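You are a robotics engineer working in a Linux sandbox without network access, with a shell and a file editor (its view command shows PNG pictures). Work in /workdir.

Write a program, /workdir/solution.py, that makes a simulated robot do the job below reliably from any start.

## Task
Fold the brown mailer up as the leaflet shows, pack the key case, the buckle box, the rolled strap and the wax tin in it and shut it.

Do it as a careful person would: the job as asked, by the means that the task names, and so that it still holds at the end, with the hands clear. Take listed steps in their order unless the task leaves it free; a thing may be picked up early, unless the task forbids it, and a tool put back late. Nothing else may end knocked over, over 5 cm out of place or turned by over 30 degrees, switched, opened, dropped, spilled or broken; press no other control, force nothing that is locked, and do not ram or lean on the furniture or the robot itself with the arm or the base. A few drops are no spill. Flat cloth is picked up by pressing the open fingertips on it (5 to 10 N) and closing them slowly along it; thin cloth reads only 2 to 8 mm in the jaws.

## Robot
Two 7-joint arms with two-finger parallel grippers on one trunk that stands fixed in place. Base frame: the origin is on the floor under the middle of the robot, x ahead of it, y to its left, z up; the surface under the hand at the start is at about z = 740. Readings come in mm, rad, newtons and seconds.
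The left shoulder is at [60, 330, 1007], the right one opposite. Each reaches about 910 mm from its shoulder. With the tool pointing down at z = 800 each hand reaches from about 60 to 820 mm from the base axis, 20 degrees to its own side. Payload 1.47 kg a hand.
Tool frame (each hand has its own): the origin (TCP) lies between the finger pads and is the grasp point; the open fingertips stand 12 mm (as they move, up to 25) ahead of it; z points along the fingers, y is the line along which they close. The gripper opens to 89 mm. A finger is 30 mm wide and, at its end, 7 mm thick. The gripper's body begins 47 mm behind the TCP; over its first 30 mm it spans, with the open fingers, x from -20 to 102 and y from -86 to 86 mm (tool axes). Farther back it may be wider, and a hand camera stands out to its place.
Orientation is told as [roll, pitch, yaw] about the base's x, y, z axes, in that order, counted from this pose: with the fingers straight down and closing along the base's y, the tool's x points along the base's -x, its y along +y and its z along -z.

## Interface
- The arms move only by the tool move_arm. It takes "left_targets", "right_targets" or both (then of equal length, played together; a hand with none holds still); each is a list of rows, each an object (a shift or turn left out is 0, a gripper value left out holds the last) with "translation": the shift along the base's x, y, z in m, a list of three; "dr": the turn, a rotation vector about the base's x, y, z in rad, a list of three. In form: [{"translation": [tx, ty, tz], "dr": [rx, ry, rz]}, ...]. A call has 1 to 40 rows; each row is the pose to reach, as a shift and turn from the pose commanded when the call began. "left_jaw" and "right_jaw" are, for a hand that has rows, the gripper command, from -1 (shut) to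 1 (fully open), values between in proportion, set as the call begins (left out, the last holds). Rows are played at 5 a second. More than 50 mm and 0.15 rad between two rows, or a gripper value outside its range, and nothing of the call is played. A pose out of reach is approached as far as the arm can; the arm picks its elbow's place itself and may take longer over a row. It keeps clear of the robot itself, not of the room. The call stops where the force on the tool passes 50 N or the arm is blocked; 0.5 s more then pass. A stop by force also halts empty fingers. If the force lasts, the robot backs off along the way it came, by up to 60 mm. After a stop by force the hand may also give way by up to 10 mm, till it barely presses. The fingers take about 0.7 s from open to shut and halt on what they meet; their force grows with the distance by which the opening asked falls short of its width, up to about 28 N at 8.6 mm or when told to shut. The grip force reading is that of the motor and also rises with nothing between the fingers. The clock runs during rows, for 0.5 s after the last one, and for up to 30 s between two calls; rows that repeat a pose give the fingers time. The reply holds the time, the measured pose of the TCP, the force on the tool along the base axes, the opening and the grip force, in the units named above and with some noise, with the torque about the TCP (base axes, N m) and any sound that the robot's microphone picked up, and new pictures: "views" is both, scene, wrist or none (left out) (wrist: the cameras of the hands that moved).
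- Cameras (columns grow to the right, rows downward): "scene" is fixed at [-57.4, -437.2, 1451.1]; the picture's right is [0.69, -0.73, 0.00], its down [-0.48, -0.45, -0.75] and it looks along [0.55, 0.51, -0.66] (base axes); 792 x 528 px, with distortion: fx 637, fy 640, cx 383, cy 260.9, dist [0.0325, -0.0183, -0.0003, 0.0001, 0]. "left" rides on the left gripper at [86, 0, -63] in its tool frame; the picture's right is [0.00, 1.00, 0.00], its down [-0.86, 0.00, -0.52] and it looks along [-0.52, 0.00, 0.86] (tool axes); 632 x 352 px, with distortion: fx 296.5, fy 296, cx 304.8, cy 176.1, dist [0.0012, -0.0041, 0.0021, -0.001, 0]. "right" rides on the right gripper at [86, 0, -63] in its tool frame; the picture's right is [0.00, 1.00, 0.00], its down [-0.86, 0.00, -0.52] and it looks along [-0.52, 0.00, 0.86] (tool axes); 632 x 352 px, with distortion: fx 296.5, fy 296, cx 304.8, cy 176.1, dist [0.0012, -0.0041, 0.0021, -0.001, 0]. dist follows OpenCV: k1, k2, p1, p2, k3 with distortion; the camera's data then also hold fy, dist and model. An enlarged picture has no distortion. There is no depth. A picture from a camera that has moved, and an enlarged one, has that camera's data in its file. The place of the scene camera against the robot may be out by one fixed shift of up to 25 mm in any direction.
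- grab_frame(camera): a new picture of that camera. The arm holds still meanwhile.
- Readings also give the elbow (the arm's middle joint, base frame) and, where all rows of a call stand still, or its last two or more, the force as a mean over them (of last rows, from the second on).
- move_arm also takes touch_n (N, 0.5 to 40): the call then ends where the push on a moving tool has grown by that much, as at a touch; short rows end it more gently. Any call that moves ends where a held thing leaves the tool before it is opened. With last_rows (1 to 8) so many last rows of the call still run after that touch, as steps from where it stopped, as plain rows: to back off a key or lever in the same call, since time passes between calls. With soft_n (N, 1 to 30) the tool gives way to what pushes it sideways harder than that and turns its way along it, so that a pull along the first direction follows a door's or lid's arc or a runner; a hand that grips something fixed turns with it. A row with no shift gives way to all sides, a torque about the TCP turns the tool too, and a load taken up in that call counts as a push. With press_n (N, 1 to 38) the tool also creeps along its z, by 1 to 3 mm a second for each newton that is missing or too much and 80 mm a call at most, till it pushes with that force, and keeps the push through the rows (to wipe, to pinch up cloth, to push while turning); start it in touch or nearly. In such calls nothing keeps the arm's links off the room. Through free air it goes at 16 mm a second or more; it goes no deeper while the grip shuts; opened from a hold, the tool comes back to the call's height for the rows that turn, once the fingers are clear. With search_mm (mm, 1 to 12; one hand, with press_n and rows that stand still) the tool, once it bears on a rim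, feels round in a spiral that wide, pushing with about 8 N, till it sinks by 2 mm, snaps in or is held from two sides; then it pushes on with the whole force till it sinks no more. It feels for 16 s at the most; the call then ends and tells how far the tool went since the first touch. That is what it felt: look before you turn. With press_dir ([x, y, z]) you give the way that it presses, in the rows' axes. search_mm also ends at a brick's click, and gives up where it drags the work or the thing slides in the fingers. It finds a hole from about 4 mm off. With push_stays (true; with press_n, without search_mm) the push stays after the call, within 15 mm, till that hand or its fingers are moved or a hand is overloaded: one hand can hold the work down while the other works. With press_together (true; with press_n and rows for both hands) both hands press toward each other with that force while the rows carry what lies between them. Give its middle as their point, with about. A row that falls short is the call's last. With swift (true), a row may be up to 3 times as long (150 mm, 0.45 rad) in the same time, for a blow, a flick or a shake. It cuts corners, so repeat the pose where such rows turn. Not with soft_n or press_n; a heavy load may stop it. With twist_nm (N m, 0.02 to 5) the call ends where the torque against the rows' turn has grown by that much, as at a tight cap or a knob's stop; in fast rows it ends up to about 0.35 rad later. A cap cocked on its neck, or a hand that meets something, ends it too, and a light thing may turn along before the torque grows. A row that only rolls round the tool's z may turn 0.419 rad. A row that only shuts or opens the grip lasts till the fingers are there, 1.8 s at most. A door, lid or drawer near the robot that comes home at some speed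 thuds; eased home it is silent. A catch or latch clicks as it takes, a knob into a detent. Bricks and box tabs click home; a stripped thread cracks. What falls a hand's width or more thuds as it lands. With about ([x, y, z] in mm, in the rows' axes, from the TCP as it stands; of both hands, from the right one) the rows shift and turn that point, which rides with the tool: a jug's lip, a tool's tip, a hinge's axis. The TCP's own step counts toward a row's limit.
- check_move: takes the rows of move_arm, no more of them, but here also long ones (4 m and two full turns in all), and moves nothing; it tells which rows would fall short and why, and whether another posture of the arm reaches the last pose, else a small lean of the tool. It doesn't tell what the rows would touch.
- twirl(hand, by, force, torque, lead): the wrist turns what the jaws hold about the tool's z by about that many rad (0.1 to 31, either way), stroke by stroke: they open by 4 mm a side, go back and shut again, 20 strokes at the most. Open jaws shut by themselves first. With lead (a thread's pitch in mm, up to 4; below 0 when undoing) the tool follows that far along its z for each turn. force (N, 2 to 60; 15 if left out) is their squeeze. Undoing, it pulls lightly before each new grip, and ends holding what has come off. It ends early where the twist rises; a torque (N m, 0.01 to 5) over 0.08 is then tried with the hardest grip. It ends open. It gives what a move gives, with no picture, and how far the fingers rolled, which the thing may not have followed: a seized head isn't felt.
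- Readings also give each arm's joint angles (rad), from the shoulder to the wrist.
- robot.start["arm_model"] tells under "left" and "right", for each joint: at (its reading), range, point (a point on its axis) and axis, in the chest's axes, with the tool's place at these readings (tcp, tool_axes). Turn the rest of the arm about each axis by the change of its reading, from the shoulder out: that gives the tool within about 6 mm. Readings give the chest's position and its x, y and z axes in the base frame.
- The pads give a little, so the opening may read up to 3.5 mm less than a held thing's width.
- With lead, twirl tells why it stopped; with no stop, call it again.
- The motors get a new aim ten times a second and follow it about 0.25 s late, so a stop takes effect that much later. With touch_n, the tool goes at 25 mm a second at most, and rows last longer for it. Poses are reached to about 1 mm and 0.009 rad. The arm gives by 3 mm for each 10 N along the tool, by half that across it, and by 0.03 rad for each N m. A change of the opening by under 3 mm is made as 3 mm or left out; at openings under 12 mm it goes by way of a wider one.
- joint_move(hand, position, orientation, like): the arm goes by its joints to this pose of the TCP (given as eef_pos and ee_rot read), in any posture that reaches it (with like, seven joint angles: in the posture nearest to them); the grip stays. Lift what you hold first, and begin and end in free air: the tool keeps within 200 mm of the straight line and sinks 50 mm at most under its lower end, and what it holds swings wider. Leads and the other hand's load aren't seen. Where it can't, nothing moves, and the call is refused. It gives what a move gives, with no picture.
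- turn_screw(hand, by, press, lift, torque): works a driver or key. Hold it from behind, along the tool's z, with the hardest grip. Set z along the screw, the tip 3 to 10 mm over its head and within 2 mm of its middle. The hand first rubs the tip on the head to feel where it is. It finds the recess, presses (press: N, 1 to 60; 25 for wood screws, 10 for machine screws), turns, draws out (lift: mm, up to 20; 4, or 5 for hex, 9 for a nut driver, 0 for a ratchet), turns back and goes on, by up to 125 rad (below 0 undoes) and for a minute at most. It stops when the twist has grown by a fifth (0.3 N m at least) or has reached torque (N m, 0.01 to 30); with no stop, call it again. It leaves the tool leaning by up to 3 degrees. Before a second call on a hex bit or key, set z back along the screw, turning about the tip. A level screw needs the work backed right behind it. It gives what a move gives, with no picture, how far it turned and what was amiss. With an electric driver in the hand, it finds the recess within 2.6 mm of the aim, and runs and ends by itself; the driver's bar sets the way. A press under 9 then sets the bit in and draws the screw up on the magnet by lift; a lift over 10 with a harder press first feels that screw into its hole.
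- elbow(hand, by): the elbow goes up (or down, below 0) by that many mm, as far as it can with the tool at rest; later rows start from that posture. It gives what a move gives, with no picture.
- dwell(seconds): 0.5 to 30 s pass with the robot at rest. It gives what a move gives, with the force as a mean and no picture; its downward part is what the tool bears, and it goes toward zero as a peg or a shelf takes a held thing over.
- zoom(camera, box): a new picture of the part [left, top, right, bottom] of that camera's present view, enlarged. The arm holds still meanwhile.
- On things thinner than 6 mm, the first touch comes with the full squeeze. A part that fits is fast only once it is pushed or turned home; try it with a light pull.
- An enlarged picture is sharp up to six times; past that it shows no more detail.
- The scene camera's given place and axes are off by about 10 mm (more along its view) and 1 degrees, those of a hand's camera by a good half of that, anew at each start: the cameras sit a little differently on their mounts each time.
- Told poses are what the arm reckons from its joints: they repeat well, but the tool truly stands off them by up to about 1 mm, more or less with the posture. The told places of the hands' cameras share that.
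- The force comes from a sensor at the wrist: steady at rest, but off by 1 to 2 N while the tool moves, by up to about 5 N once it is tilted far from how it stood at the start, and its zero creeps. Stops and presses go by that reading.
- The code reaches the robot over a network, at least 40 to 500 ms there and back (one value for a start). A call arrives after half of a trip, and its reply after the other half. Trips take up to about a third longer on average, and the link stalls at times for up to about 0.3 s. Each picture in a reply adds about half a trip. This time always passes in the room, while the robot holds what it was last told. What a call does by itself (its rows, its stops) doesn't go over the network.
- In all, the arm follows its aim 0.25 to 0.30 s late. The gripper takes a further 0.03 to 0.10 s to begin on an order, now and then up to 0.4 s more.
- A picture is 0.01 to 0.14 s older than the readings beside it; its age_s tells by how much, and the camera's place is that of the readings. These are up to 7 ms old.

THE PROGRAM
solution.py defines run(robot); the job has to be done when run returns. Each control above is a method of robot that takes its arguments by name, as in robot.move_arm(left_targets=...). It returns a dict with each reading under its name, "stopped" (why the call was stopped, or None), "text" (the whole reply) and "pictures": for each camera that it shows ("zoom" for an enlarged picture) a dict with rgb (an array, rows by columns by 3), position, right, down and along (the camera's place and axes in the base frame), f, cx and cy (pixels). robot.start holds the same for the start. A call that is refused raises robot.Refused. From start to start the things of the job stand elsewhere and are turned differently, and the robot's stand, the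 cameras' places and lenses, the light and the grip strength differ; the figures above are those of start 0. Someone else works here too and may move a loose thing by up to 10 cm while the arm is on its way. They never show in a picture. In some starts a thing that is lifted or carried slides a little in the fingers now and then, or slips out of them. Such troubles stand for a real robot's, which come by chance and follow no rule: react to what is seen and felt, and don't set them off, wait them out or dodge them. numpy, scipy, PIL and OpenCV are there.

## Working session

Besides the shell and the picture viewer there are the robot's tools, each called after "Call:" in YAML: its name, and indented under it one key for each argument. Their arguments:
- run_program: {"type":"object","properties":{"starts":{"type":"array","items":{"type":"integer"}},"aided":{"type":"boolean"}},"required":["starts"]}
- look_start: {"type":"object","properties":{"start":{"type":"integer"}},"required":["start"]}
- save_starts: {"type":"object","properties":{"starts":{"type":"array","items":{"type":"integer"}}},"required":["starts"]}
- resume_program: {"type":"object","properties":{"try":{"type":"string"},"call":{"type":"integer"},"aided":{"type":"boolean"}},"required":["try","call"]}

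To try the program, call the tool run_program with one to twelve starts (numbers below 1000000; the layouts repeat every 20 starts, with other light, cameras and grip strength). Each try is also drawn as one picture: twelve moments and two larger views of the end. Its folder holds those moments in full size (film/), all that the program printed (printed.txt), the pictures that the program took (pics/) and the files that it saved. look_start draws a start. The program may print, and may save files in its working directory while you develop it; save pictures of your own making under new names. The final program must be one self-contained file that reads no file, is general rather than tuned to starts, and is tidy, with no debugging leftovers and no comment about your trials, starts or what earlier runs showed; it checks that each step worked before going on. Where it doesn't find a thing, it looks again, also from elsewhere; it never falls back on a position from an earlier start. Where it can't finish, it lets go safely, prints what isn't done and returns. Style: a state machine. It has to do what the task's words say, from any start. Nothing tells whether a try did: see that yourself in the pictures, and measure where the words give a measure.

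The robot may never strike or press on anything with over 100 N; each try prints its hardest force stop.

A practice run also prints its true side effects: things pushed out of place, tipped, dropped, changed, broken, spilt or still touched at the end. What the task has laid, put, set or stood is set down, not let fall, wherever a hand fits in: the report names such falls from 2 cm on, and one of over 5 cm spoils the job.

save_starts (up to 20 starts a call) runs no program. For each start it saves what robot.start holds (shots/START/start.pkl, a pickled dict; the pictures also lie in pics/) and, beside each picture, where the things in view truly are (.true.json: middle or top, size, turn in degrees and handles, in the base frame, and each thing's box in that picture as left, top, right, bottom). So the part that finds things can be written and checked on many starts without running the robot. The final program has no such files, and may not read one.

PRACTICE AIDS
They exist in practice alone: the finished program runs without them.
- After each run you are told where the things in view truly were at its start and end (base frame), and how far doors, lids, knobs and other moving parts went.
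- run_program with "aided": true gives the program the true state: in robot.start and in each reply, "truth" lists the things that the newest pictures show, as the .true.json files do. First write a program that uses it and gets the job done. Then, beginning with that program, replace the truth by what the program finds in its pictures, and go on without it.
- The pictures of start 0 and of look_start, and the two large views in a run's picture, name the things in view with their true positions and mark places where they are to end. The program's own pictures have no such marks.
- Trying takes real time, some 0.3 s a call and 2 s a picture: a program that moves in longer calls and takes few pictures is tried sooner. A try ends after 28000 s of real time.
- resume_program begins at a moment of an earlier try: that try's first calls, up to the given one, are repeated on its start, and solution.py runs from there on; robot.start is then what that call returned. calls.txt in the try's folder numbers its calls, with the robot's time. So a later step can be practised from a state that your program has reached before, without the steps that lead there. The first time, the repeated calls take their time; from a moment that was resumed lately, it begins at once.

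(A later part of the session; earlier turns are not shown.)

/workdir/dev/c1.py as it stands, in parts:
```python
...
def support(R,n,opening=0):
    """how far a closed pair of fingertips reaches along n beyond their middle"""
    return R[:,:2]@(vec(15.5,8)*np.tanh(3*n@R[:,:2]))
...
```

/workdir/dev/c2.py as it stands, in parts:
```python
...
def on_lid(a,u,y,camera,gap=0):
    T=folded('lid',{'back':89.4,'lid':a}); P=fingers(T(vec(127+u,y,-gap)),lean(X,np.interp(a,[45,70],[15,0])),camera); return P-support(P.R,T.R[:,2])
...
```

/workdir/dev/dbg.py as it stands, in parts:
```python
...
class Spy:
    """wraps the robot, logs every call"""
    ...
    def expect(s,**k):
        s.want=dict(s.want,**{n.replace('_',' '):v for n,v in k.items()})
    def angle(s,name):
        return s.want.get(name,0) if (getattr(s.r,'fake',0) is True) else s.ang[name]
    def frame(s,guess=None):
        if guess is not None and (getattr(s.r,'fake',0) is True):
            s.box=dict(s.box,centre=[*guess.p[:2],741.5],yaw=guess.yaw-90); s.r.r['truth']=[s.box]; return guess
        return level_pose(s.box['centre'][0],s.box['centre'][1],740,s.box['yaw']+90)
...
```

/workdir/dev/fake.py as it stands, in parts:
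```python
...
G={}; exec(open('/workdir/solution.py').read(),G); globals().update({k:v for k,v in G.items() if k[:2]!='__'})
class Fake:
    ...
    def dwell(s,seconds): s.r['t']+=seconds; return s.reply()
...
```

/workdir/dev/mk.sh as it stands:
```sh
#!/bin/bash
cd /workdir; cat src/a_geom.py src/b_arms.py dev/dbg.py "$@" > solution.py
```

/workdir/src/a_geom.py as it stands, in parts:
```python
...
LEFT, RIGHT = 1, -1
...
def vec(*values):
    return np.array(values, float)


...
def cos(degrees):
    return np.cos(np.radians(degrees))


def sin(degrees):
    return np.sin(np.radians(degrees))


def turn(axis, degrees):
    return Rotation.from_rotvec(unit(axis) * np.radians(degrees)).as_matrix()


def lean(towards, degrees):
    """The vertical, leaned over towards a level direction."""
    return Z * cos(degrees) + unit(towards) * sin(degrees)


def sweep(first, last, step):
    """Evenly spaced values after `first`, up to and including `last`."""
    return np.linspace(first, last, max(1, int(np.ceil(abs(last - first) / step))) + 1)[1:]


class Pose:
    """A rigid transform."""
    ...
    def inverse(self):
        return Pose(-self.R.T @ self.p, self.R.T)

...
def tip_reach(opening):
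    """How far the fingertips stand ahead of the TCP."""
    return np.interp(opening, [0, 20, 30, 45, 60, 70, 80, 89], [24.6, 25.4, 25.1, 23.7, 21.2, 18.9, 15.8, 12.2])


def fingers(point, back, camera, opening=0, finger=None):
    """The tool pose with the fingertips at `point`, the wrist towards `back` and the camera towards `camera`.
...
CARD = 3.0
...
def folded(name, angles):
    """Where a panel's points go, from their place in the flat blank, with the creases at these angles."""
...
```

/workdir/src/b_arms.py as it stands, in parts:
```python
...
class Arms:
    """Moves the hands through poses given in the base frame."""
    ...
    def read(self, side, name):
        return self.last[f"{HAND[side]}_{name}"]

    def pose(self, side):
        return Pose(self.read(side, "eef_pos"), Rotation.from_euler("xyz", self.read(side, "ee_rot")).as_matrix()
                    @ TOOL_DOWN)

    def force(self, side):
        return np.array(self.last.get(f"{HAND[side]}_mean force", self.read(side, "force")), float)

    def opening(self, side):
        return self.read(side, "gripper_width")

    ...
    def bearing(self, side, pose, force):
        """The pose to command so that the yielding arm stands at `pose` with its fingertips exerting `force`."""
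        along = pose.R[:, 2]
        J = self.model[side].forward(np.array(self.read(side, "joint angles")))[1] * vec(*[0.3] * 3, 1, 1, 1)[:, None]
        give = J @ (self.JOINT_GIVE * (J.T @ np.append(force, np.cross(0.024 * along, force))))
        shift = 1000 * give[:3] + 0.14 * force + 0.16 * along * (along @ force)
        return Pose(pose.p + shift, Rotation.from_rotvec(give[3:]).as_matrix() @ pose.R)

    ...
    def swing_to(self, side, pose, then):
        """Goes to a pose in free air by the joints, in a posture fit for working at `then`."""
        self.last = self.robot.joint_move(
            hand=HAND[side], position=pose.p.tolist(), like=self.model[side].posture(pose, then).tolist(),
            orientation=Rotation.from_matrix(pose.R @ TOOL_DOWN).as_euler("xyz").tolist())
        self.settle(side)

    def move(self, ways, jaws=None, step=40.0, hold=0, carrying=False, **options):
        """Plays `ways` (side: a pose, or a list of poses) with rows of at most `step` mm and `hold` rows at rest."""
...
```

```bash
cd /workdir; cat > dev/c3.py <<'EOF'
def lid_push(robot,A,F,a1=72):
    robot.tag='lid'
    def down(a): return F@on_lid(a,67/sin(a),30,-Y)
    robot.expect(lid=a1,tuck=0)
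    A.move({LEFT:[down(a) for a in sweep(45,a1,1.5)]},hold=5)
    robot.expect(lid=46)
    A.move({LEFT:[down(a) for a in sweep(a1,42,3)]+[down(42)+F.R@vec(1,0,1)*25]},hold=2)
def backstop(F,gap=0): return F@fingers(vec(65.5+15.5+gap,-32,33),lean(Y,24),X,64)
def tuck_frame(a,t): return folded('tuck',{'back':90,'lid':a,'tuck':t})
def crease(robot,A,F):
    robot.tag='crease'; a=46
    def pinch(t,out=0,a=a): return F@tuck_frame(a,t)@fingers(vec(252+41,-62-out,1.5),-Y,-X)
    A.move({LEFT:[Pose(backstop(F,30).p+Z*120,A.aim[LEFT].R)]},jaws={LEFT:64})
    A.swing_to(LEFT,backstop(F,25)+Z*110,backstop(F))
    A.move({LEFT:[backstop(F,12)+Z*60,backstop(F,12)]},step=20,hold=1)
    A.move({LEFT:backstop(F,-3)},step=3,hold=2)
    F=F@Pose(-3*X)
    A.swing_to(RIGHT,pinch(0,130),pinch(45))
    A.move({RIGHT:[pinch(0,45),pinch(0)]},jaws={RIGHT:50},step=15,hold=1)
    A.move({RIGHT:pinch(0)},jaws={RIGHT:0},hold=4)
    free=A.force(RIGHT)
    along=F.R@vec(sin(a),0,-cos(a)); stop=backstop(F)
    def held(t,p): return A.bearing(RIGHT,pinch(t),p*along)
    def braced(p): return A.bearing(LEFT,stop,-F.R@X*p*sin(a))
    A.move({RIGHT:held(0,6),LEFT:braced(6)},step=2,hold=3)
    for t0,t1 in((0,30),(30,60),(60,80),(80,96)):
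        robot.expect(tuck=t1)
        A.move({RIGHT:[held(t,6) for t in sweep(t0,t1,4)]},hold=3)
        print('   P %.1f'%((free-A.force(RIGHT))@along),'M',np.array(A.read(RIGHT,'moment'))@F.R*100,A.opening(RIGHT))
    A.dwell(3)
    robot.expect(tuck=52)
    A.move({RIGHT:[held(t,np.interp(t,[52,75],[0,6])) for t in sweep(96,52,4)],LEFT:[braced(np.interp(t,[52,75],[0,6])) for t in sweep(96,52,4)]},hold=2)
    A.move({RIGHT:pinch(52)},jaws={RIGHT:24},hold=4)
    A.move({RIGHT:[pinch(52,45),pinch(52,130)]},step=20)
    return F
def tuck_in(robot,A,F):
    robot.tag='in'; stop=backstop(F)
    def tip(a,t,r=44,gap=0,load=0):
        T=tuck_frame(a,t); n=T.R[:,2]; R=fingers(vec(0,0,0),turn(X,12)@lean(-X,np.interp(a+t,[100,160],[15,38])),Y).R
        return A.bearing(RIGHT,F@fingers(T(vec(252+r,-20,-gap))-support(R,n),-R[:,2],Y),load*F.R@n)
    def follow(way):
        for p,q in zip(way,way[1:]):
            robot.expect(lid=q[0],tuck=q[1]); p,q=vec(*p),vec(*q); W=[p+(q-p)*f for f in sweep(0,1,3/(abs(q-p)@[2,1,0,0]))]
            A.move({RIGHT:[tip(a,t,r,0,n) for a,t,r,n in W],LEFT:[A.bearing(LEFT,stop,-F.R@X*max(0,-n*cos(a+t)-1)) for a,t,r,n in W]},hold=2)
            T=tuck_frame(robot.angle('lid'),robot.angle('tuck')); G=robot.frame()
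            print('   want',q,'r %.0f'%((G@T).inverse()(A.pose(RIGHT)(vec(0,0,24.6)))[0]-252),'N,f',-A.force(RIGHT)@(G@T).R[:,[2,0]])
    A.swing_to(RIGHT,tip(46,50,46,40)+F.R@vec(0,-150,30),tip(58,90))
    A.move({RIGHT:[tip(46,50,46,30),tip(46,50,46,3)]},jaws={RIGHT:0},step=25)
    follow([(46,50,46,0),(54,55,46,1),(59,66,45,2.5),(59,82,44,5),(56,98,43,6.5),(55,110,42,7),(63,107,42,7),(68,102,42,6)])
    robot.expect(tuck=100)
    A.move({RIGHT:[tip(68,102,42,6),tip(68,102,42,30)]},step=5,hold=1,views='both')
    def top(a,gap=0): return F@on_lid(a,108,-20,Y,gap)
    A.move({RIGHT:[tip(68,102,42,30)+Z*60,top(66,20),top(66,3)]},step=20)
    robot.expect(lid=90,tuck=90)
    A.move({RIGHT:[top(a) for a in sweep(66,86,2)]},hold=2)
    A.move({RIGHT:[top(a) for a in sweep(86,92,0.5)]},hold=2)
    A.move({RIGHT:[top(90,10),top(90,80)],LEFT:[backstop(F,10),backstop(F,10)+F.R@vec(10,60,100)]},step=15,views='both')
    A.dwell(10)
EOF
cat > dev/t12.py <<'EOF'
def run(robot):
    robot=Spy(robot); A=Arms(robot); F=robot.frame(); lid_push(robot,A,F); F=crease(robot,A,robot.frame()); tuck_in(robot,A,F)
EOF
dev/mk.sh dev/c1.py dev/c2.py dev/c3.py dev/t12.py; Q=LR python3 dev/fake.py 11 049 7
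```

```text
0 t674  L[-1 -1 0]w0 R[-0 -0 -0]w14 (499,150,-0) 23/0 LW=87 RW=87 LT=87 RT=88 LI=92 RI=91 LO=90 RO=90 lid=40 front=90 back=91
   P 0.0 M [ 0.1 -2.2 -1. ] 0.0
   P 0.0 M [ 0.1 -2.2 -1. ] 0.0
   P 0.0 M [ 0.1 -2.2 -1. ] 0.0
   P 0.0 M [ 0.1 -2.2 -1. ] 0.0
   want [54. 55. 46.  1.] r 49 N,f [-0.2 -0.3]
   want [59.  66.  45.   2.5] r 51 N,f [-0.1 -0.4]
   want [59. 82. 44.  5.] r 51 N,f [-0.  -0.4]
   want [56.  98.  43.   6.5] r 50 N,f [ 0.1 -0.4]
   want [ 55. 110.  42.   7.] r 48 N,f [ 0.1 -0.3]
   want [ 63. 107.  42.   7.] r 48 N,f [ 0.2 -0.3]
   want [ 68. 102.  42.   6.] r 48 N,f [ 0.2 -0.3]
left min [-0.0, 0.1, -0.6, 1.4, 0.1, 0.4, -1.2] max [0.9, 0.6, 0.2, 2.3, 0.6, 1.5, 0.2]
right min [-0.1, -0.0, -1.1, 1.4, -0.0, -0.3, -1.9] max [2.0, 0.8, 0.3, 2.5, 1.4, 1.7, -0.1]
t 776
1 lid L.rib/lid -1@15
6 crease L.inlink/back -3@5; L.inlink/lid -3@5
9 crease R.rib/tuck 3@1
11 crease R.rib/tuck 2@7
13 crease R.rib/tuck 2@5
14 crease R.rib/r wing 2@4
16 crease R.rib/tuck -3@11
25 in R.rib/tuck 3@5
29 in LR.wrist/body 11@10
30 in LR.blackbox/knuck 9@10; LR.blackbox/link 11@4
31 in LR.blackbox/knuck 10@2
l 0  start [0.8, 0.3, -0.6, 1.9, 0.3, 1.2, -1.1]
l 1 lid move_ [0.9, 0.1, -0.6, 2.3, 0.1, 0.8, -0.9]
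l 2 lid move_ [0.8, 0.3, -0.6, 1.8, 0.3, 1.3, -1.1]
l 3 crease move_ [0.6, 0.6, -0.6, 1.4, 0.5, 1.5, -1.2]
l 4 crease joint [0.1, 0.3, 0.1, 2.0, 0.5, 0.7, 0.2]
r 0  start [0.7, 0.4, -0.1, 1.6, 0.1, 1.1, 0.1]
r 7 crease joint [-0.1, 0.8, 0.1, 1.7, 1.2, 1.8, -0.1]
r 11 crease move_ [0.1, 0.7, 0.2, 1.9, 1.4, 1.5, -0.7]
r 12 crease move_ [0.1, 0.8, 0.3, 1.8, 1.4, 1.5, -1.3]
r 14 crease move_ [0.1, 0.8, 0.3, 1.8, 1.3, 1.5, -1.9]
r 16 crease move_ [0.1, 0.7, 0.2, 1.8, 1.4, 1.5, -1.1]
r 19 in joint [0.9, -0.0, -0.3, 2.1, 0.2, 0.8, -1.6]
r 21 in move_ [1.1, 0.2, -0.2, 2.2, 0.2, 0.4, -1.3]
r 23 in move_ [1.3, 0.3, -0.4, 2.4, -0.0, -0.0, -1.1]
r 29 in move_ [1.2, 0.7, -0.6, 1.4, 0.4, 1.2, -1.4]
```

```bash
cd /workdir; python3 - <<'EOF'
s=open('dev/c3.py').read()
s=s.replace("vec(65.5+15.5+gap,-32,33),lean(Y,24)","vec(65.5+15.5+gap,-32,42),lean(Y,20)")
s=s.replace("""A.move({RIGHT:[tip(68,102,42,30)+Z*60,top(66,20),top(66,3)]},step=20)""","""A.move({LEFT:[backstop(F,10),backstop(F,10)+Z*90,backstop(F,10)+F.R@vec(-60,240,120)]},step=25)
    A.move({RIGHT:[tip(68,102,42,30)+Z*60,top(66,20),top(66,3)]},step=20)""")
s=s.replace("""A.move({RIGHT:[top(90,10),top(90,80)],LEFT:[backstop(F,10),backstop(F,10)+F.R@vec(10,60,100)]},step=15,views='both')""","""A.move({RIGHT:[top(90,10),top(90,80)]},step=15,views='both')""")
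open('dev/c3.py','w').write(s)
EOF
dev/mk.sh dev/c1.py dev/c2.py dev/c3.py dev/t12.py; python3 dev/fake.py 11 049 7 | grep -v want
```

```text
0 t674  L[-1 -1 0]w0 R[-0 -0 -0]w14 (499,150,-0) 23/0 LW=87 RW=87 LT=87 RT=88 LI=92 RI=91 LO=90 RO=90 lid=40 front=90 back=91
   P 0.0 M [ 0.1 -2.2 -1. ] 0.0
   P 0.0 M [ 0.1 -2.2 -1. ] 0.0
   P 0.0 M [ 0.1 -2.2 -1. ] 0.0
   P 0.0 M [ 0.1 -2.2 -1. ] 0.0
left min [-0.1, -0.3, -0.6, 1.3, 0.1, 0.5, -1.2] max [0.9, 0.6, 0.2, 2.5, 0.5, 1.5, 0.3]
right min [-0.1, -0.0, -1.1, 1.4, -0.0, -0.3, -1.9] max [2.0, 0.8, 0.3, 2.5, 1.4, 1.7, -0.1]
t 779
1 lid L.rib/lid -1@15
6 crease L.inlink/lid 2@5
9 crease R.rib/tuck 3@1
11 crease R.rib/tuck 2@7
13 crease R.rib/tuck 2@5
14 crease R.rib/r wing 2@4
16 crease R.rib/tuck -3@11
24 in L.inlink/lid 3@8
25 in R.rib/tuck 3@5
```

Call:
resume_program:
  try: "049_start11"
  call: 271
  aided: true

```text
start 11: the program ran to its end; ended at 769 s after 34 calls; force stops 0; side effects: none; picture: runs/053_start11/film.png
truly, at the start (base frame, mm): brown mailer middle [425.0, 232.0, 741.0], turned -107.0 degrees; key case middle [456.0, -230.0, 758.0], turned 82.0 degrees; brown mailer inside top [428.0, 231.0, 743.0], turned -107.0 degrees; buckle box middle [547.0, -245.0, 759.0], turned 82.0 degrees; rolled strap middle [560.0, -149.0, 759.0], turned 82.0 degrees; wax tin middle [470.0, -130.0, 758.0], turned 82.0 degrees; spares board middle [513.0, -195.0, 744.0], turned 82.0 degrees; brown mailer back wall middle [516.0, 203.0, 741.0], turned to -0.0 degrees (shut 90.0, open 0.0); brown mailer right outer wall middle [384.0, 103.0, 741.0], turned to 0.0 degrees (shut 90.0, open 0.0); brown mailer front wall middle [334.0, 261.0, 741.0], turned to 0.0 degrees (shut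 90.0, open 0.0); brown mailer right back ear middle [476.0, 81.0, 741.0], turned to 0.0 degrees (shut 90.0, open 0.0); brown mailer right front ear middle [296.0, 138.0, 741.0], turned to -0.0 degrees (shut 90.0, open 0.0); brown mailer right wall top middle [374.0, 70.0, 741.0], turned to 0.0 degrees (shut 90.0, open 0.0); brown mailer left outer wall middle [465.0, 361.0, 741.0], turned to 0.0 degrees (shut 90.0, open 0.0); brown mailer right inner wall middle [363.0, 37.0, 741.0], turned to 0.0 degrees (shut 90.0, open 0.0); brown mailer left back ear middle [553.0, 326.0, 741.0], turned to 0.0 degrees (shut 90.0, open 0.0)
truly, at the end (base frame, mm): brown mailer tuck flap middle [501.0, 147.0, 880.0], turned to 64.6 degrees (shut 90.0, open 0.0); brown mailer lid middle [563.0, 180.0, 848.0], turned to 45.4 degrees (shut 90.0, open 0.0); brown mailer front wall middle [491.0, 142.0, 773.0], turned to 89.7 degrees (shut 90.0, open 0.0); brown mailer left lid wing middle [505.0, 254.0, 831.0], turned to 87.8 degrees (shut 90.0, open 0.0); brown mailer left wall top middle [500.0, 260.0, 805.0], turned to 87.0 degrees (shut 90.0, open 0.0); brown mailer left outer wall middle [499.0, 263.0, 773.0], turned to 89.6 degrees (shut 90.0, open 0.0); brown mailer right outer wall middle [597.0, 81.0, 773.0], turned to 89.6 degrees (shut 90.0, open 0.0); brown mailer back wall middle [604.0, 202.0, 773.0], turned to 90.9 degrees (shut 90.0, open 0.0); spares board middle [513.0, -195.0, 744.0], turned 82.0 degrees
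truly, parts that move: brown mailer back wall turns from 90 (shut) to 0 (open) degrees: -0 at the start, -0 to 91.2 on the way, 90.9 at the end; brown mailer right outer wall turns from 90 (shut) to 0 (open) degrees: 0 at the start, 0 to 89.6 on the way, 89.6 at the end; brown mailer front wall turns from 90 (shut) to 0 (open) degrees: 0 at the start, 0 to 90 on the way, 89.7 at the end; brown mailer right back ear turns from 90 (shut) to 0 (open) degrees: 0 at the start, 0 to 0 on the way, 0 at the end; brown mailer right front ear turns from 90 (shut) to 0 (open) degrees: -0 at the start, -0 to -0 on the way, -0 at the end; brown mailer right wall top turns from 90 (shut) to 0 (open) degrees: 0 at the start, 0 to 88.5 on the way, 88.5 at the end; brown mailer left outer wall turns from 90 (shut) to 0 (open) degrees: 0 at the start, 0 to 89.6 on the way, 89.6 at the end; brown mailer right inner wall turns from 90 (shut) to 0 (open) degrees: 0 at the start, 0 to 90.8 on the way, 90.8 at the end
0 t674  L[-1 -1 0]w0 R[-0 -0 -0]w14 (499,150,-0) 23/0 lid=40 LW=87 LT=87 back=91 RW=87 LO=90 front=90 RT=88 RI=91 RO=90
1 t679 lid L[-2 -1 3]w0 R[-0 -0 -0]w14 (498,150,-0) 23/0 lid=68
2 t682 lid L[-1 -0 -1]w0 R[-0 -0 -0]w14 (497,149,-0) 23/0 lid=51
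6 t690 crease L[-1 -1 -1]w64 R[-0 -0 -0]w14 (495,149,-0) 23/0 
9 t697 crease L[-1 -1 -1]w64 R[-0 -0 -0]w3 (495,148,-0) 23/0 lid=44
10 t699 crease L[3 -1 -1]w64 R[-4 -0 4]w3 (494,148,-0) 23/0 
11 t702 crease L[4 -1 -2]w64 R[-6 -2 4]w3 (495,148,-0) 23/0 tuck=29
   P 7.0 M [11.9 10.2 17. ] 3.1
12 t705 crease L[4 -0 -1]w64 R[-5 -1 3]w3 (494,148,-0) 23/0 tuck=60
   P 6.0 M [ 3.7 -1.6 16. ] 2.8
13 t707 crease L[4 -0 -1]w64 R[-5 0 3]w3 (494,148,-0) 23/0 tuck=80
   P 6.3 M [ 1.9 -8.4 20. ] 3.1
14 t709 crease L[4 -0 -1]w64 R[-6 -0 2]w3 (494,148,-0) 23/0 tuck=95
   P 5.8 M [ 3.2 12.7  7. ] 2.8
16 t716 crease L[-0 -1 -1]w64 R[-0 -1 1]w3 (494,148,-0) 23/0 tuck=53
21 t727 in L[-1 -0 -1]w64 R[-1 -0 1]w0 (494,148,-0) 23/0 lid=51 tuck=63
   want [54. 55. 46.  1.] r 51 N,f [ 0.7 -0.3]
22 t730 in L[-1 -0 -1]w64 R[-1 -0 1]w0 (494,148,-0) 23/0 lid=57 tuck=70
   want [59.  66.  45.   2.5] r 52 N,f [ 1.4 -0.2]
23 t732 in L[2 -1 0]w64 R[-3 1 1]w0 (494,147,-0) 23/0 tuck=85
   want [59. 82. 44.  5.] r 52 N,f [ 3.1 -0.6]
24 t734 in L[3 -1 -0]w64 R[-3 0 1]w0 (493,146,-0) 23/0 lid=54 tuck=103
   want [56.  98.  43.   6.5] r 51 N,f [ 3.7 -0.1]
25 t736 in L[3 -1 1]w64 R[-4 1 1]w0 (493,146,-0) 23/0 tuck=115
   want [ 55. 110.  42.   7.] r 50 N,f [3.8 0.1]
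26 t739 in L[2 -0 0]w64 R[-3 -1 2]w0 (492,146,-0) 23/0 tuck=112
   want [ 63. 107.  42.   7.] r 68 N,f [3.  0.9]
27 t741 in L[1 -1 -1]w64 R[-2 -0 4]w0 (492,145,-0) 23/0 lid=54 tuck=110
   want [ 68. 102.  42.   6.] r 73 N,f [3.5 3.3]
28 t743 in L[-1 -1 -1]w64 R[-0 -0 -0]w0 (492,145,-0) 23/0 lid=45 tuck=64 LI=92
30 t750 in L[-2 -1 -1]w64 R[-2 -0 1]w0 (546,171,-0) 28/0 tuck=79
31 t753 in L[-1 -0 -1]w64 R[-1 -1 1]w0 (547,172,-0) 28/0 lid=50 tuck=68
32 t756 in L[-1 -0 -1]w64 R[-2 -1 2]w0 (548,172,-0) 28/0 lid=54 tuck=75
33 t758 in L[-1 -0 -1]w64 R[-0 -0 -0]w0 (548,172,-0) 28/0 lid=45 tuck=65
```

```bash
cd /workdir; python3 - <<'EOF'
s=open('dev/c3.py').read()
s=s.replace("return F@fingers(vec(65.5+15.5+gap,-32,42),lean(Y,20),X,64)","return F@fingers(vec(65.5+15+gap,-25,42),turn(X,-33)@lean(X,12),X,56)")
s=s.replace("jaws={LEFT:64}","jaws={LEFT:56}")
i=s.index('def tuck_in')
s=s[:i]+'''def corner(a,t,r,w=54,y=-25):
    """open fingers astride the tuck's crease, one tip on the tuck, one on the lid"""
    T=tuck_frame(a,t); L=folded('lid',{'back':90,'lid':a}); c=CARD/2*np.tan(np.radians(t/2))
    u=np.sqrt(w*w-((r+c)*sin(t))**2)-(r+c)*cos(t)-c
    p,q=T(vec(252+r,y,0)),L(vec(252-u,y,0))
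    return fingers((p+q)/2,np.cross(q-p,Y),-Y,w)
def tuck_in(robot,A,F):
    robot.tag='in'; stop=backstop(F)
    def at(a,t,r,n): return A.bearing(RIGHT,F@corner(a,t,r),n*F.R@tuck_frame(a,t).R[:,2])
    def follow(way):
        for p,q in zip(way,way[1:]):
            robot.expect(lid=q[0],tuck=q[1]); p,q=vec(*p),vec(*q); W=[p+(q-p)*f for f in sweep(0,1,3/(abs(q-p)@[2,1,0,0]))]
            A.move({RIGHT:[at(*w) for w in W],LEFT:[A.bearing(LEFT,stop,-F.R@X*max(0,-n*cos(a+t)-2)) for a,t,r,n in W]},hold=2)
            print('   want',q)
    first=F@corner(44,50,44)
    A.swing_to(RIGHT,first+F.R@vec(0,-150,60),F@corner(58,90,40))
    A.move({RIGHT:[first+Z*40,first+Z*5]},jaws={RIGHT:54},step=25)
    follow([(44,50,44,0),(52,66,43,1),(55,85,41,3),(56,112,38,4.5),(63,112,36,4.5),(71,104,33,4)])
    robot.expect(lid=80,tuck=95)
    def on(a,u,tilt): return F@fingers(folded('lid',{'back':90,'lid':a})(vec(127+u,-25,0)),lean(X,tilt),-Y,54,X)
    last=corner(71,104,33); u=(folded('lid',{'back':90,'lid':71}).inverse()@last)(vec(0,27*np.sign(last.R[0,1]),tip_reach(54)))[0]-127
    print('u',u,last.R[:,2])
    A.move({LEFT:[backstop(F,10),backstop(F,10)+Z*90,backstop(F,10)+F.R@vec(-60,240,120)]},step=25)
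    A.move({RIGHT:[on(71,u,0),on(72,u,10),on(76,u,10),on(82,u,8)]},step=3,hold=2,views='both')
    A.move({RIGHT:on(82,u,8)+Z*60},step=8,jaws={RIGHT:54})
    def top(a,gap=0): return F@on_lid(a,108,-20,-Y,gap)
    A.move({RIGHT:[top(68,25),top(68,3)]},step=20,jaws={RIGHT:0})
    robot.expect(lid=90,tuck=90)
    A.move({RIGHT:[top(a) for a in sweep(68,86,2)]},hold=2)
    A.move({RIGHT:[top(a) for a in sweep(86,89,0.5)]},hold=2)
    A.move({RIGHT:[top(a) for a in sweep(89,93,0.5)]},hold=2)
    A.move({RIGHT:[top(90,10),top(90,80)]},step=15,views='both')
    A.dwell(10)
'''
open('dev/c3.py','w').write(s)
EOF
dev/mk.sh dev/c1.py dev/c2.py dev/c3.py dev/t12.py; Q=LR python3 dev/fake.py 11 049 7 | grep -v -e want -e ' P '
```

```text
0 t674  L[-1 -1 0]w0 R[-0 -0 -0]w14 (499,150,-0) 23/0 LW=87 RW=87 LT=87 RT=88 LI=92 RI=91 LO=90 RO=90 lid=40 front=90 back=91
u 76.42482631320681 [ 0.3 -0.  -0.9]
left min [-0.3, -0.1, -0.6, 1.4, 0.1, 0.8, -1.2] max [0.9, 0.6, 0.2, 2.3, 0.8, 1.5, -0.0]
right min [-0.1, 0.4, -0.1, 1.3, -0.2, 0.4, -1.9] max [1.0, 0.8, 0.3, 2.0, 1.4, 1.7, 2.2]
t 780
1 lid L.rib/lid -1@15
9 crease R.rib/tuck 3@1
11 crease R.rib/tuck 2@7
13 crease R.rib/tuck 2@5
14 crease R.rib/r wing 2@4
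16 crease R.rib/tuck -3@11
l 0  start [0.8, 0.3, -0.6, 1.9, 0.3, 1.2, -1.1]
l 1 lid move_ [0.9, 0.1, -0.6, 2.3, 0.1, 0.8, -0.9]
l 2 lid move_ [0.8, 0.3, -0.6, 1.8, 0.3, 1.3, -1.1]
l 3 crease move_ [0.6, 0.6, -0.6, 1.4, 0.5, 1.5, -1.2]
l 4 crease joint [-0.1, 0.3, 0.1, 1.9, 0.7, 1.0, 0.0]
l 26 in move_ [-0.3, -0.1, -0.1, 2.3, 0.6, 1.2, -0.4]
r 0  start [0.7, 0.4, -0.1, 1.6, 0.1, 1.1, 0.1]
r 7 crease joint [-0.1, 0.8, 0.1, 1.7, 1.2, 1.8, -0.1]
r 11 crease move_ [0.1, 0.7, 0.2, 1.9, 1.4, 1.5, -0.7]
r 12 crease move_ [0.1, 0.8, 0.3, 1.8, 1.4, 1.5, -1.3]
r 14 crease move_ [0.1, 0.8, 0.3, 1.8, 1.3, 1.5, -1.9]
r 16 crease move_ [0.1, 0.7, 0.2, 1.8, 1.4, 1.5, -1.1]
r 19 in joint [0.6, 0.4, -0.1, 1.5, 0.0, 1.4, 1.7]
r 21 in move_ [0.9, 0.4, -0.0, 1.8, -0.1, 0.8, 2.1]
r 25 in move_ [1.0, 0.4, -0.1, 2.0, -0.2, 0.4, 2.2]
r 27 in move_ [0.8, 0.7, 0.0, 1.4, 0.0, 1.2, 2.0]
```

Call:
resume_program:
  try: "049_start11"
  call: 271
  aided: true

```text
start 11: the program ran to its end; ended at 774 s after 36 calls; force stops 0; side effects: none; picture: runs/054_start11/film.png
truly, at the start (base frame, mm): brown mailer middle [425.0, 232.0, 741.0], turned -107.0 degrees; key case middle [456.0, -230.0, 758.0], turned 82.0 degrees; brown mailer inside top [428.0, 231.0, 743.0], turned -107.0 degrees; buckle box middle [547.0, -245.0, 759.0], turned 82.0 degrees; rolled strap middle [560.0, -149.0, 759.0], turned 82.0 degrees; wax tin middle [470.0, -130.0, 758.0], turned 82.0 degrees; spares board middle [513.0, -195.0, 744.0], turned 82.0 degrees; brown mailer back wall middle [516.0, 203.0, 741.0], turned to -0.0 degrees (shut 90.0, open 0.0); brown mailer right outer wall middle [384.0, 103.0, 741.0], turned to 0.0 degrees (shut 90.0, open 0.0); brown mailer front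 wall middle [334.0, 261.0, 741.0], turned to 0.0 degrees (shut 90.0, open 0.0); brown mailer right back ear middle [476.0, 81.0, 741.0], turned to 0.0 degrees (shut 90.0, open 0.0); brown mailer right front ear middle [296.0, 138.0, 741.0], turned to -0.0 degrees (shut 90.0, open 0.0); brown mailer right wall top middle [374.0, 70.0, 741.0], turned to 0.0 degrees (shut 90.0, open 0.0); brown mailer left outer wall middle [465.0, 361.0, 741.0], turned to 0.0 degrees (shut 90.0, open 0.0); brown mailer right inner wall middle [363.0, 37.0, 741.0], turned to 0.0 degrees (shut 90.0, open 0.0); brown mailer left back ear middle [553.0, 326.0, 741.0], turned to 0.0 degrees (shut 90.0, open 0.0)
truly, at the end (base frame, mm): brown mailer middle [491.0, 145.0, 741.0], turned -67.0 degrees; brown mailer lid middle [491.0, 145.0, 802.0], turned to 90.8 degrees (shut 90.0, open 0.0); brown mailer right wall top middle [530.0, 53.0, 805.0], turned to 88.5 degrees (shut 90.0, open 0.0); brown mailer front wall middle [431.0, 120.0, 773.0], turned to 89.1 degrees (shut 90.0, open 0.0); brown mailer tuck flap middle [434.0, 121.0, 772.0], turned to 88.8 degrees (shut 90.0, open 0.0); brown mailer right lid wing middle [526.0, 60.0, 779.0], turned to 89.0 degrees (shut 90.0, open 0.0); brown mailer right front ear middle [496.0, 39.0, 772.0], turned to 89.6 degrees (shut 90.0, open 0.0); brown mailer right inner wall middle [528.0, 56.0, 774.0], turned to 90.9 degrees (shut 90.0, open 0.0); brown mailer left wall top middle [452.0, 237.0, 805.0], turned to 87.0 degrees (shut 90.0, open 0.0); brown mailer right outer wall middle [531.0, 50.0, 773.0], turned to 89.6 degrees (shut 90.0, open 0.0); brown mailer back wall middle [549.0, 169.0, 773.0], turned to 91.2 degrees (shut 90.0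, open 0.0); brown mailer left lid wing middle [455.0, 230.0, 779.0], turned to 89.0 degrees (shut 90.0, open 0.0); brown mailer left inner wall middle [454.0, 234.0, 774.0], turned to 92.3 degrees (shut 90.0, open 0.0); brown mailer left outer wall middle [451.0, 241.0, 773.0], turned to 89.6 degrees (shut 90.0, open 0.0); spares board middle [513.0, -195.0, 744.0], turned 82.0 degrees
truly, parts that move: brown mailer back wall turns from 90 (shut) to 0 (open) degrees: -0 at the start, -0 to 91.2 on the way, 91.2 at the end; brown mailer right outer wall turns from 90 (shut) to 0 (open) degrees: 0 at the start, 0 to 89.6 on the way, 89.6 at the end; brown mailer front wall turns from 90 (shut) to 0 (open) degrees: 0 at the start, 0 to 90 on the way, 89.1 at the end; brown mailer right back ear turns from 90 (shut) to 0 (open) degrees: 0 at the start, 0 to 0 on the way, 0 at the end; brown mailer right front ear turns from 90 (shut) to 0 (open) degrees: -0 at the start, -0 to 89.6 on the way, 89.6 at the end; brown mailer right wall top turns from 90 (shut) to 0 (open) degrees: 0 at the start, 0 to 88.5 on the way, 88.5 at the end; brown mailer left outer wall turns from 90 (shut) to 0 (open) degrees: 0 at the start, 0 to 89.6 on the way, 89.6 at the end; brown mailer right inner wall turns from 90 (shut) to 0 (open) degrees: 0 at the start, 0 to 90.9 on the way, 90.9 at the end
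0 t674  L[-1 -1 0]w0 R[-0 -0 -0]w14 (499,150,-0) 23/0 lid=40 LW=87 LT=87 back=91 RW=87 LO=90 front=90 RT=88 RI=91 RO=90
1 t679 lid L[-2 -1 3]w0 R[-0 -0 -0]w14 (498,150,-0) 23/0 lid=68
2 t682 lid L[-1 -0 -1]w0 R[-0 -0 -0]w14 (497,149,-0) 23/0 lid=51
6 t690 crease L[-0 -1 -0]w56 R[-0 -0 -0]w14 (495,148,-0) 23/0 
9 t697 crease L[-1 -1 -1]w56 R[-0 -0 0]w3 (495,148,-0) 23/0 lid=45
10 t699 crease L[2 0 -1]w56 R[-5 -0 4]w3 (494,148,0) 24/0 
11 t702 crease L[3 -0 -1]w56 R[-6 -1 4]w3 (494,148,0) 24/0 tuck=29
   P 6.8 M [ 6.8 13.4 17. ] 3.1
12 t704 crease L[3 -0 -1]w56 R[-5 -1 3]w3 (494,148,-0) 24/0 tuck=59
   P 5.7 M [ 5.4 -0.1 16. ] 2.8
13 t706 crease L[3 -0 -1]w56 R[-5 -1 3]w3 (495,148,-0) 24/0 tuck=80
   P 6.2 M [ 7.3 -8.5 18. ] 3.1
14 t708 crease L[3 -0 -1]w56 R[-6 -1 3]w3 (495,148,-0) 24/0 tuck=95
   P 6.1 M [ 5.4  7.5 13. ] 2.8
16 t715 crease L[-1 -1 -1]w56 R[0 -0 1]w3 (494,148,-0) 23/0 tuck=52
21 t729 in L[-1 -1 -1]w56 R[-1 -0 1]w54 (494,148,-0) 23/0 lid=51 tuck=66
   want [52. 66. 43.  1.]
22 t732 in L[0 -1 -1]w56 R[-2 -0 2]w54 (495,148,-0) 24/0 lid=54 tuck=83
   want [55. 85. 41.  3.]
23 t735 in L[3 -1 -1]w56 R[-4 0 3]w55 (495,148,-0) 24/0 tuck=109
   want [ 56.  112.   38.    4.5]
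24 t737 in L[2 -0 -0]w56 R[-3 -0 3]w55 (495,148,-0) 23/0 lid=59 tuck=111
   want [ 63.  112.   36.    4.5]
25 t740 in L[-1 -1 -1]w56 R[0 -0 3]w56 (493,146,-0) 23/0 lid=65 tuck=108
   want [ 71. 104.  33.   4.]
u 76.42482631320681 [ 0.3 -0.  -0.9]
27 t746 in L[-1 -1 -1]w56 R[1 -0 1]w54 (492,146,-0) 23/0 tuck=103 RFE=90 STOP stopped in row 5 (right hand): the held thing left the tool; the commanded pose is now the measured one
28 t749 in L[-1 -1 -1]w56 R[-0 -1 6]w56 (492,146,-0) 23/0 lid=75 tuck=100
29 t750 in L[-1 -1 -1]w56 R[-1 -0 -0]w54 (492,146,-0) 23/0  STOP stopped in row 3 (right hand): the held thing left the tool; the commanded pose is now the measured one
32 t756 in L[-1 -1 -1]w56 R[-0 -0 2]w0 (492,146,-0) 23/0 lid=83 tuck=96
33 t759 in L[-1 -1 -1]w56 R[1 -1 2]w0 (492,146,-0) 23/0 lid=86 tuck=93
34 t761 in L[-1 -1 -1]w56 R[1 0 2]w0 (492,146,-0) 23/0 lid=91 tuck=89
35 t763 in L[-1 -1 -1]w56 R[-1 0 -0]w0 (491,145,-0) 23/0 LI=92
```

View /workdir/runs/054_start11/film.png

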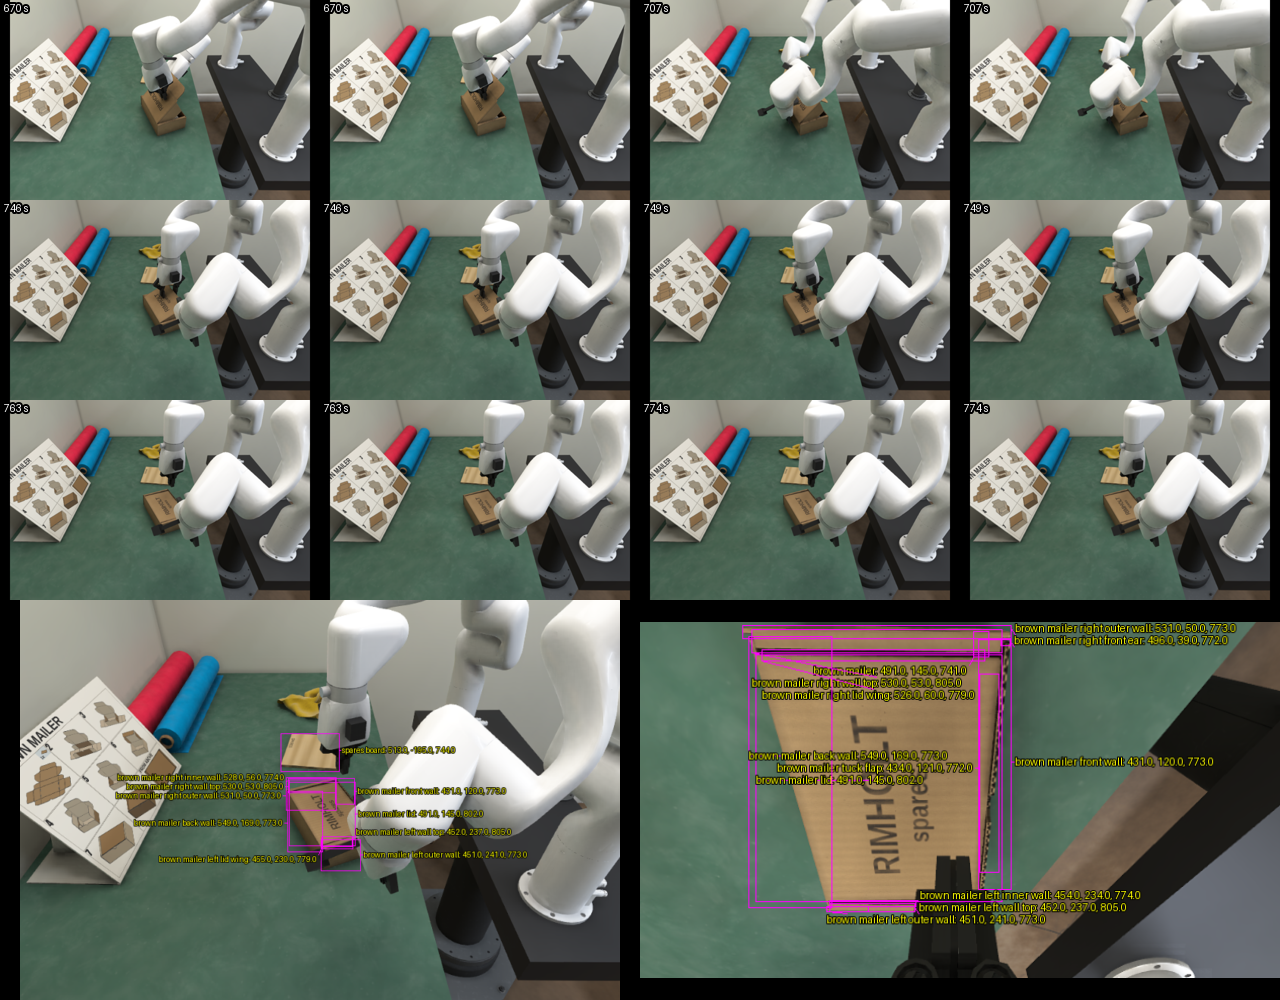

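```bash
cd /workdir; python3 - <<'EOF'
import pickle
for e in pickle.load(open('runs/054_start11/log.pkl','rb'))[33:37]: print(e['n'],e['ang']['lid'],e['ang']['tuck'],e['text'][-300:].replace('\n',' | '))
EOF
cp dev/c3.py dev/c3_ok.py
```

```text
33 86.4 93.0 0 | right_finger_force: 20.6 | right_joint angles: [0.826, 0.572, 0.009, 1.641, -0.005, 0.932, 2.009] | right_elbow: [197.0, -181.1, 1225.1] | right joints allow a turn about the tool's z of: [1.571, -5.585] | chest position: [-0.1, -0.1, 1007.0] | chest axes: [[1.0, 0.0, 0.0], [0.0, 1.0, 0.0], [0.0, 0.0, 1.0]]
34 90.8 88.9 0 | right_finger_force: 20.3 | right_joint angles: [0.826, 0.578, 0.009, 1.658, -0.005, 0.904, 2.007] | right_elbow: [197.9, -179.9, 1224.1] | right joints allow a turn about the tool's z of: [1.571, -5.585] | chest position: [-0.1, -0.1, 1007.0] | chest axes: [[1.0, 0.0, 0.0], [0.0, 1.0, 0.0], [0.0, 0.0, 1.0]]
35 90.8 88.8 .0 | right_finger_force: 20.1 | right_joint angles: [0.826, 0.48, 0.007, 1.553, -0.003, 1.108, 2.005] | right_elbow: [183.0, -195.8, 1243.0] | right joints allow a turn about the tool's z of: [1.222, -5.585] | chest position: [-0.1, -0.1, 1007.0] | chest axes: [[1.0, 0.0, 0.0], [0.0, 1.0, 0.0], [0.0, 0.0, 1.0]]
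36 90.8 88.8 -0.35] | right_moment: [0.04, -0.06, -0.01] | right_gripper_width: 0.0 | right_finger_force: 20.7 | right_joint angles: [0.826, 0.482, 0.007, 1.553, -0.003, 1.108, 2.005] | right_elbow: [183.0, -195.9, 1242.0] | chest position: [-0.1, -0.1, 1007.0] | chest axes: [[1.0, 0.0, 0.0], [0.0, 1.0, 0.0], [0.0, 0.0, 1.0]]
```

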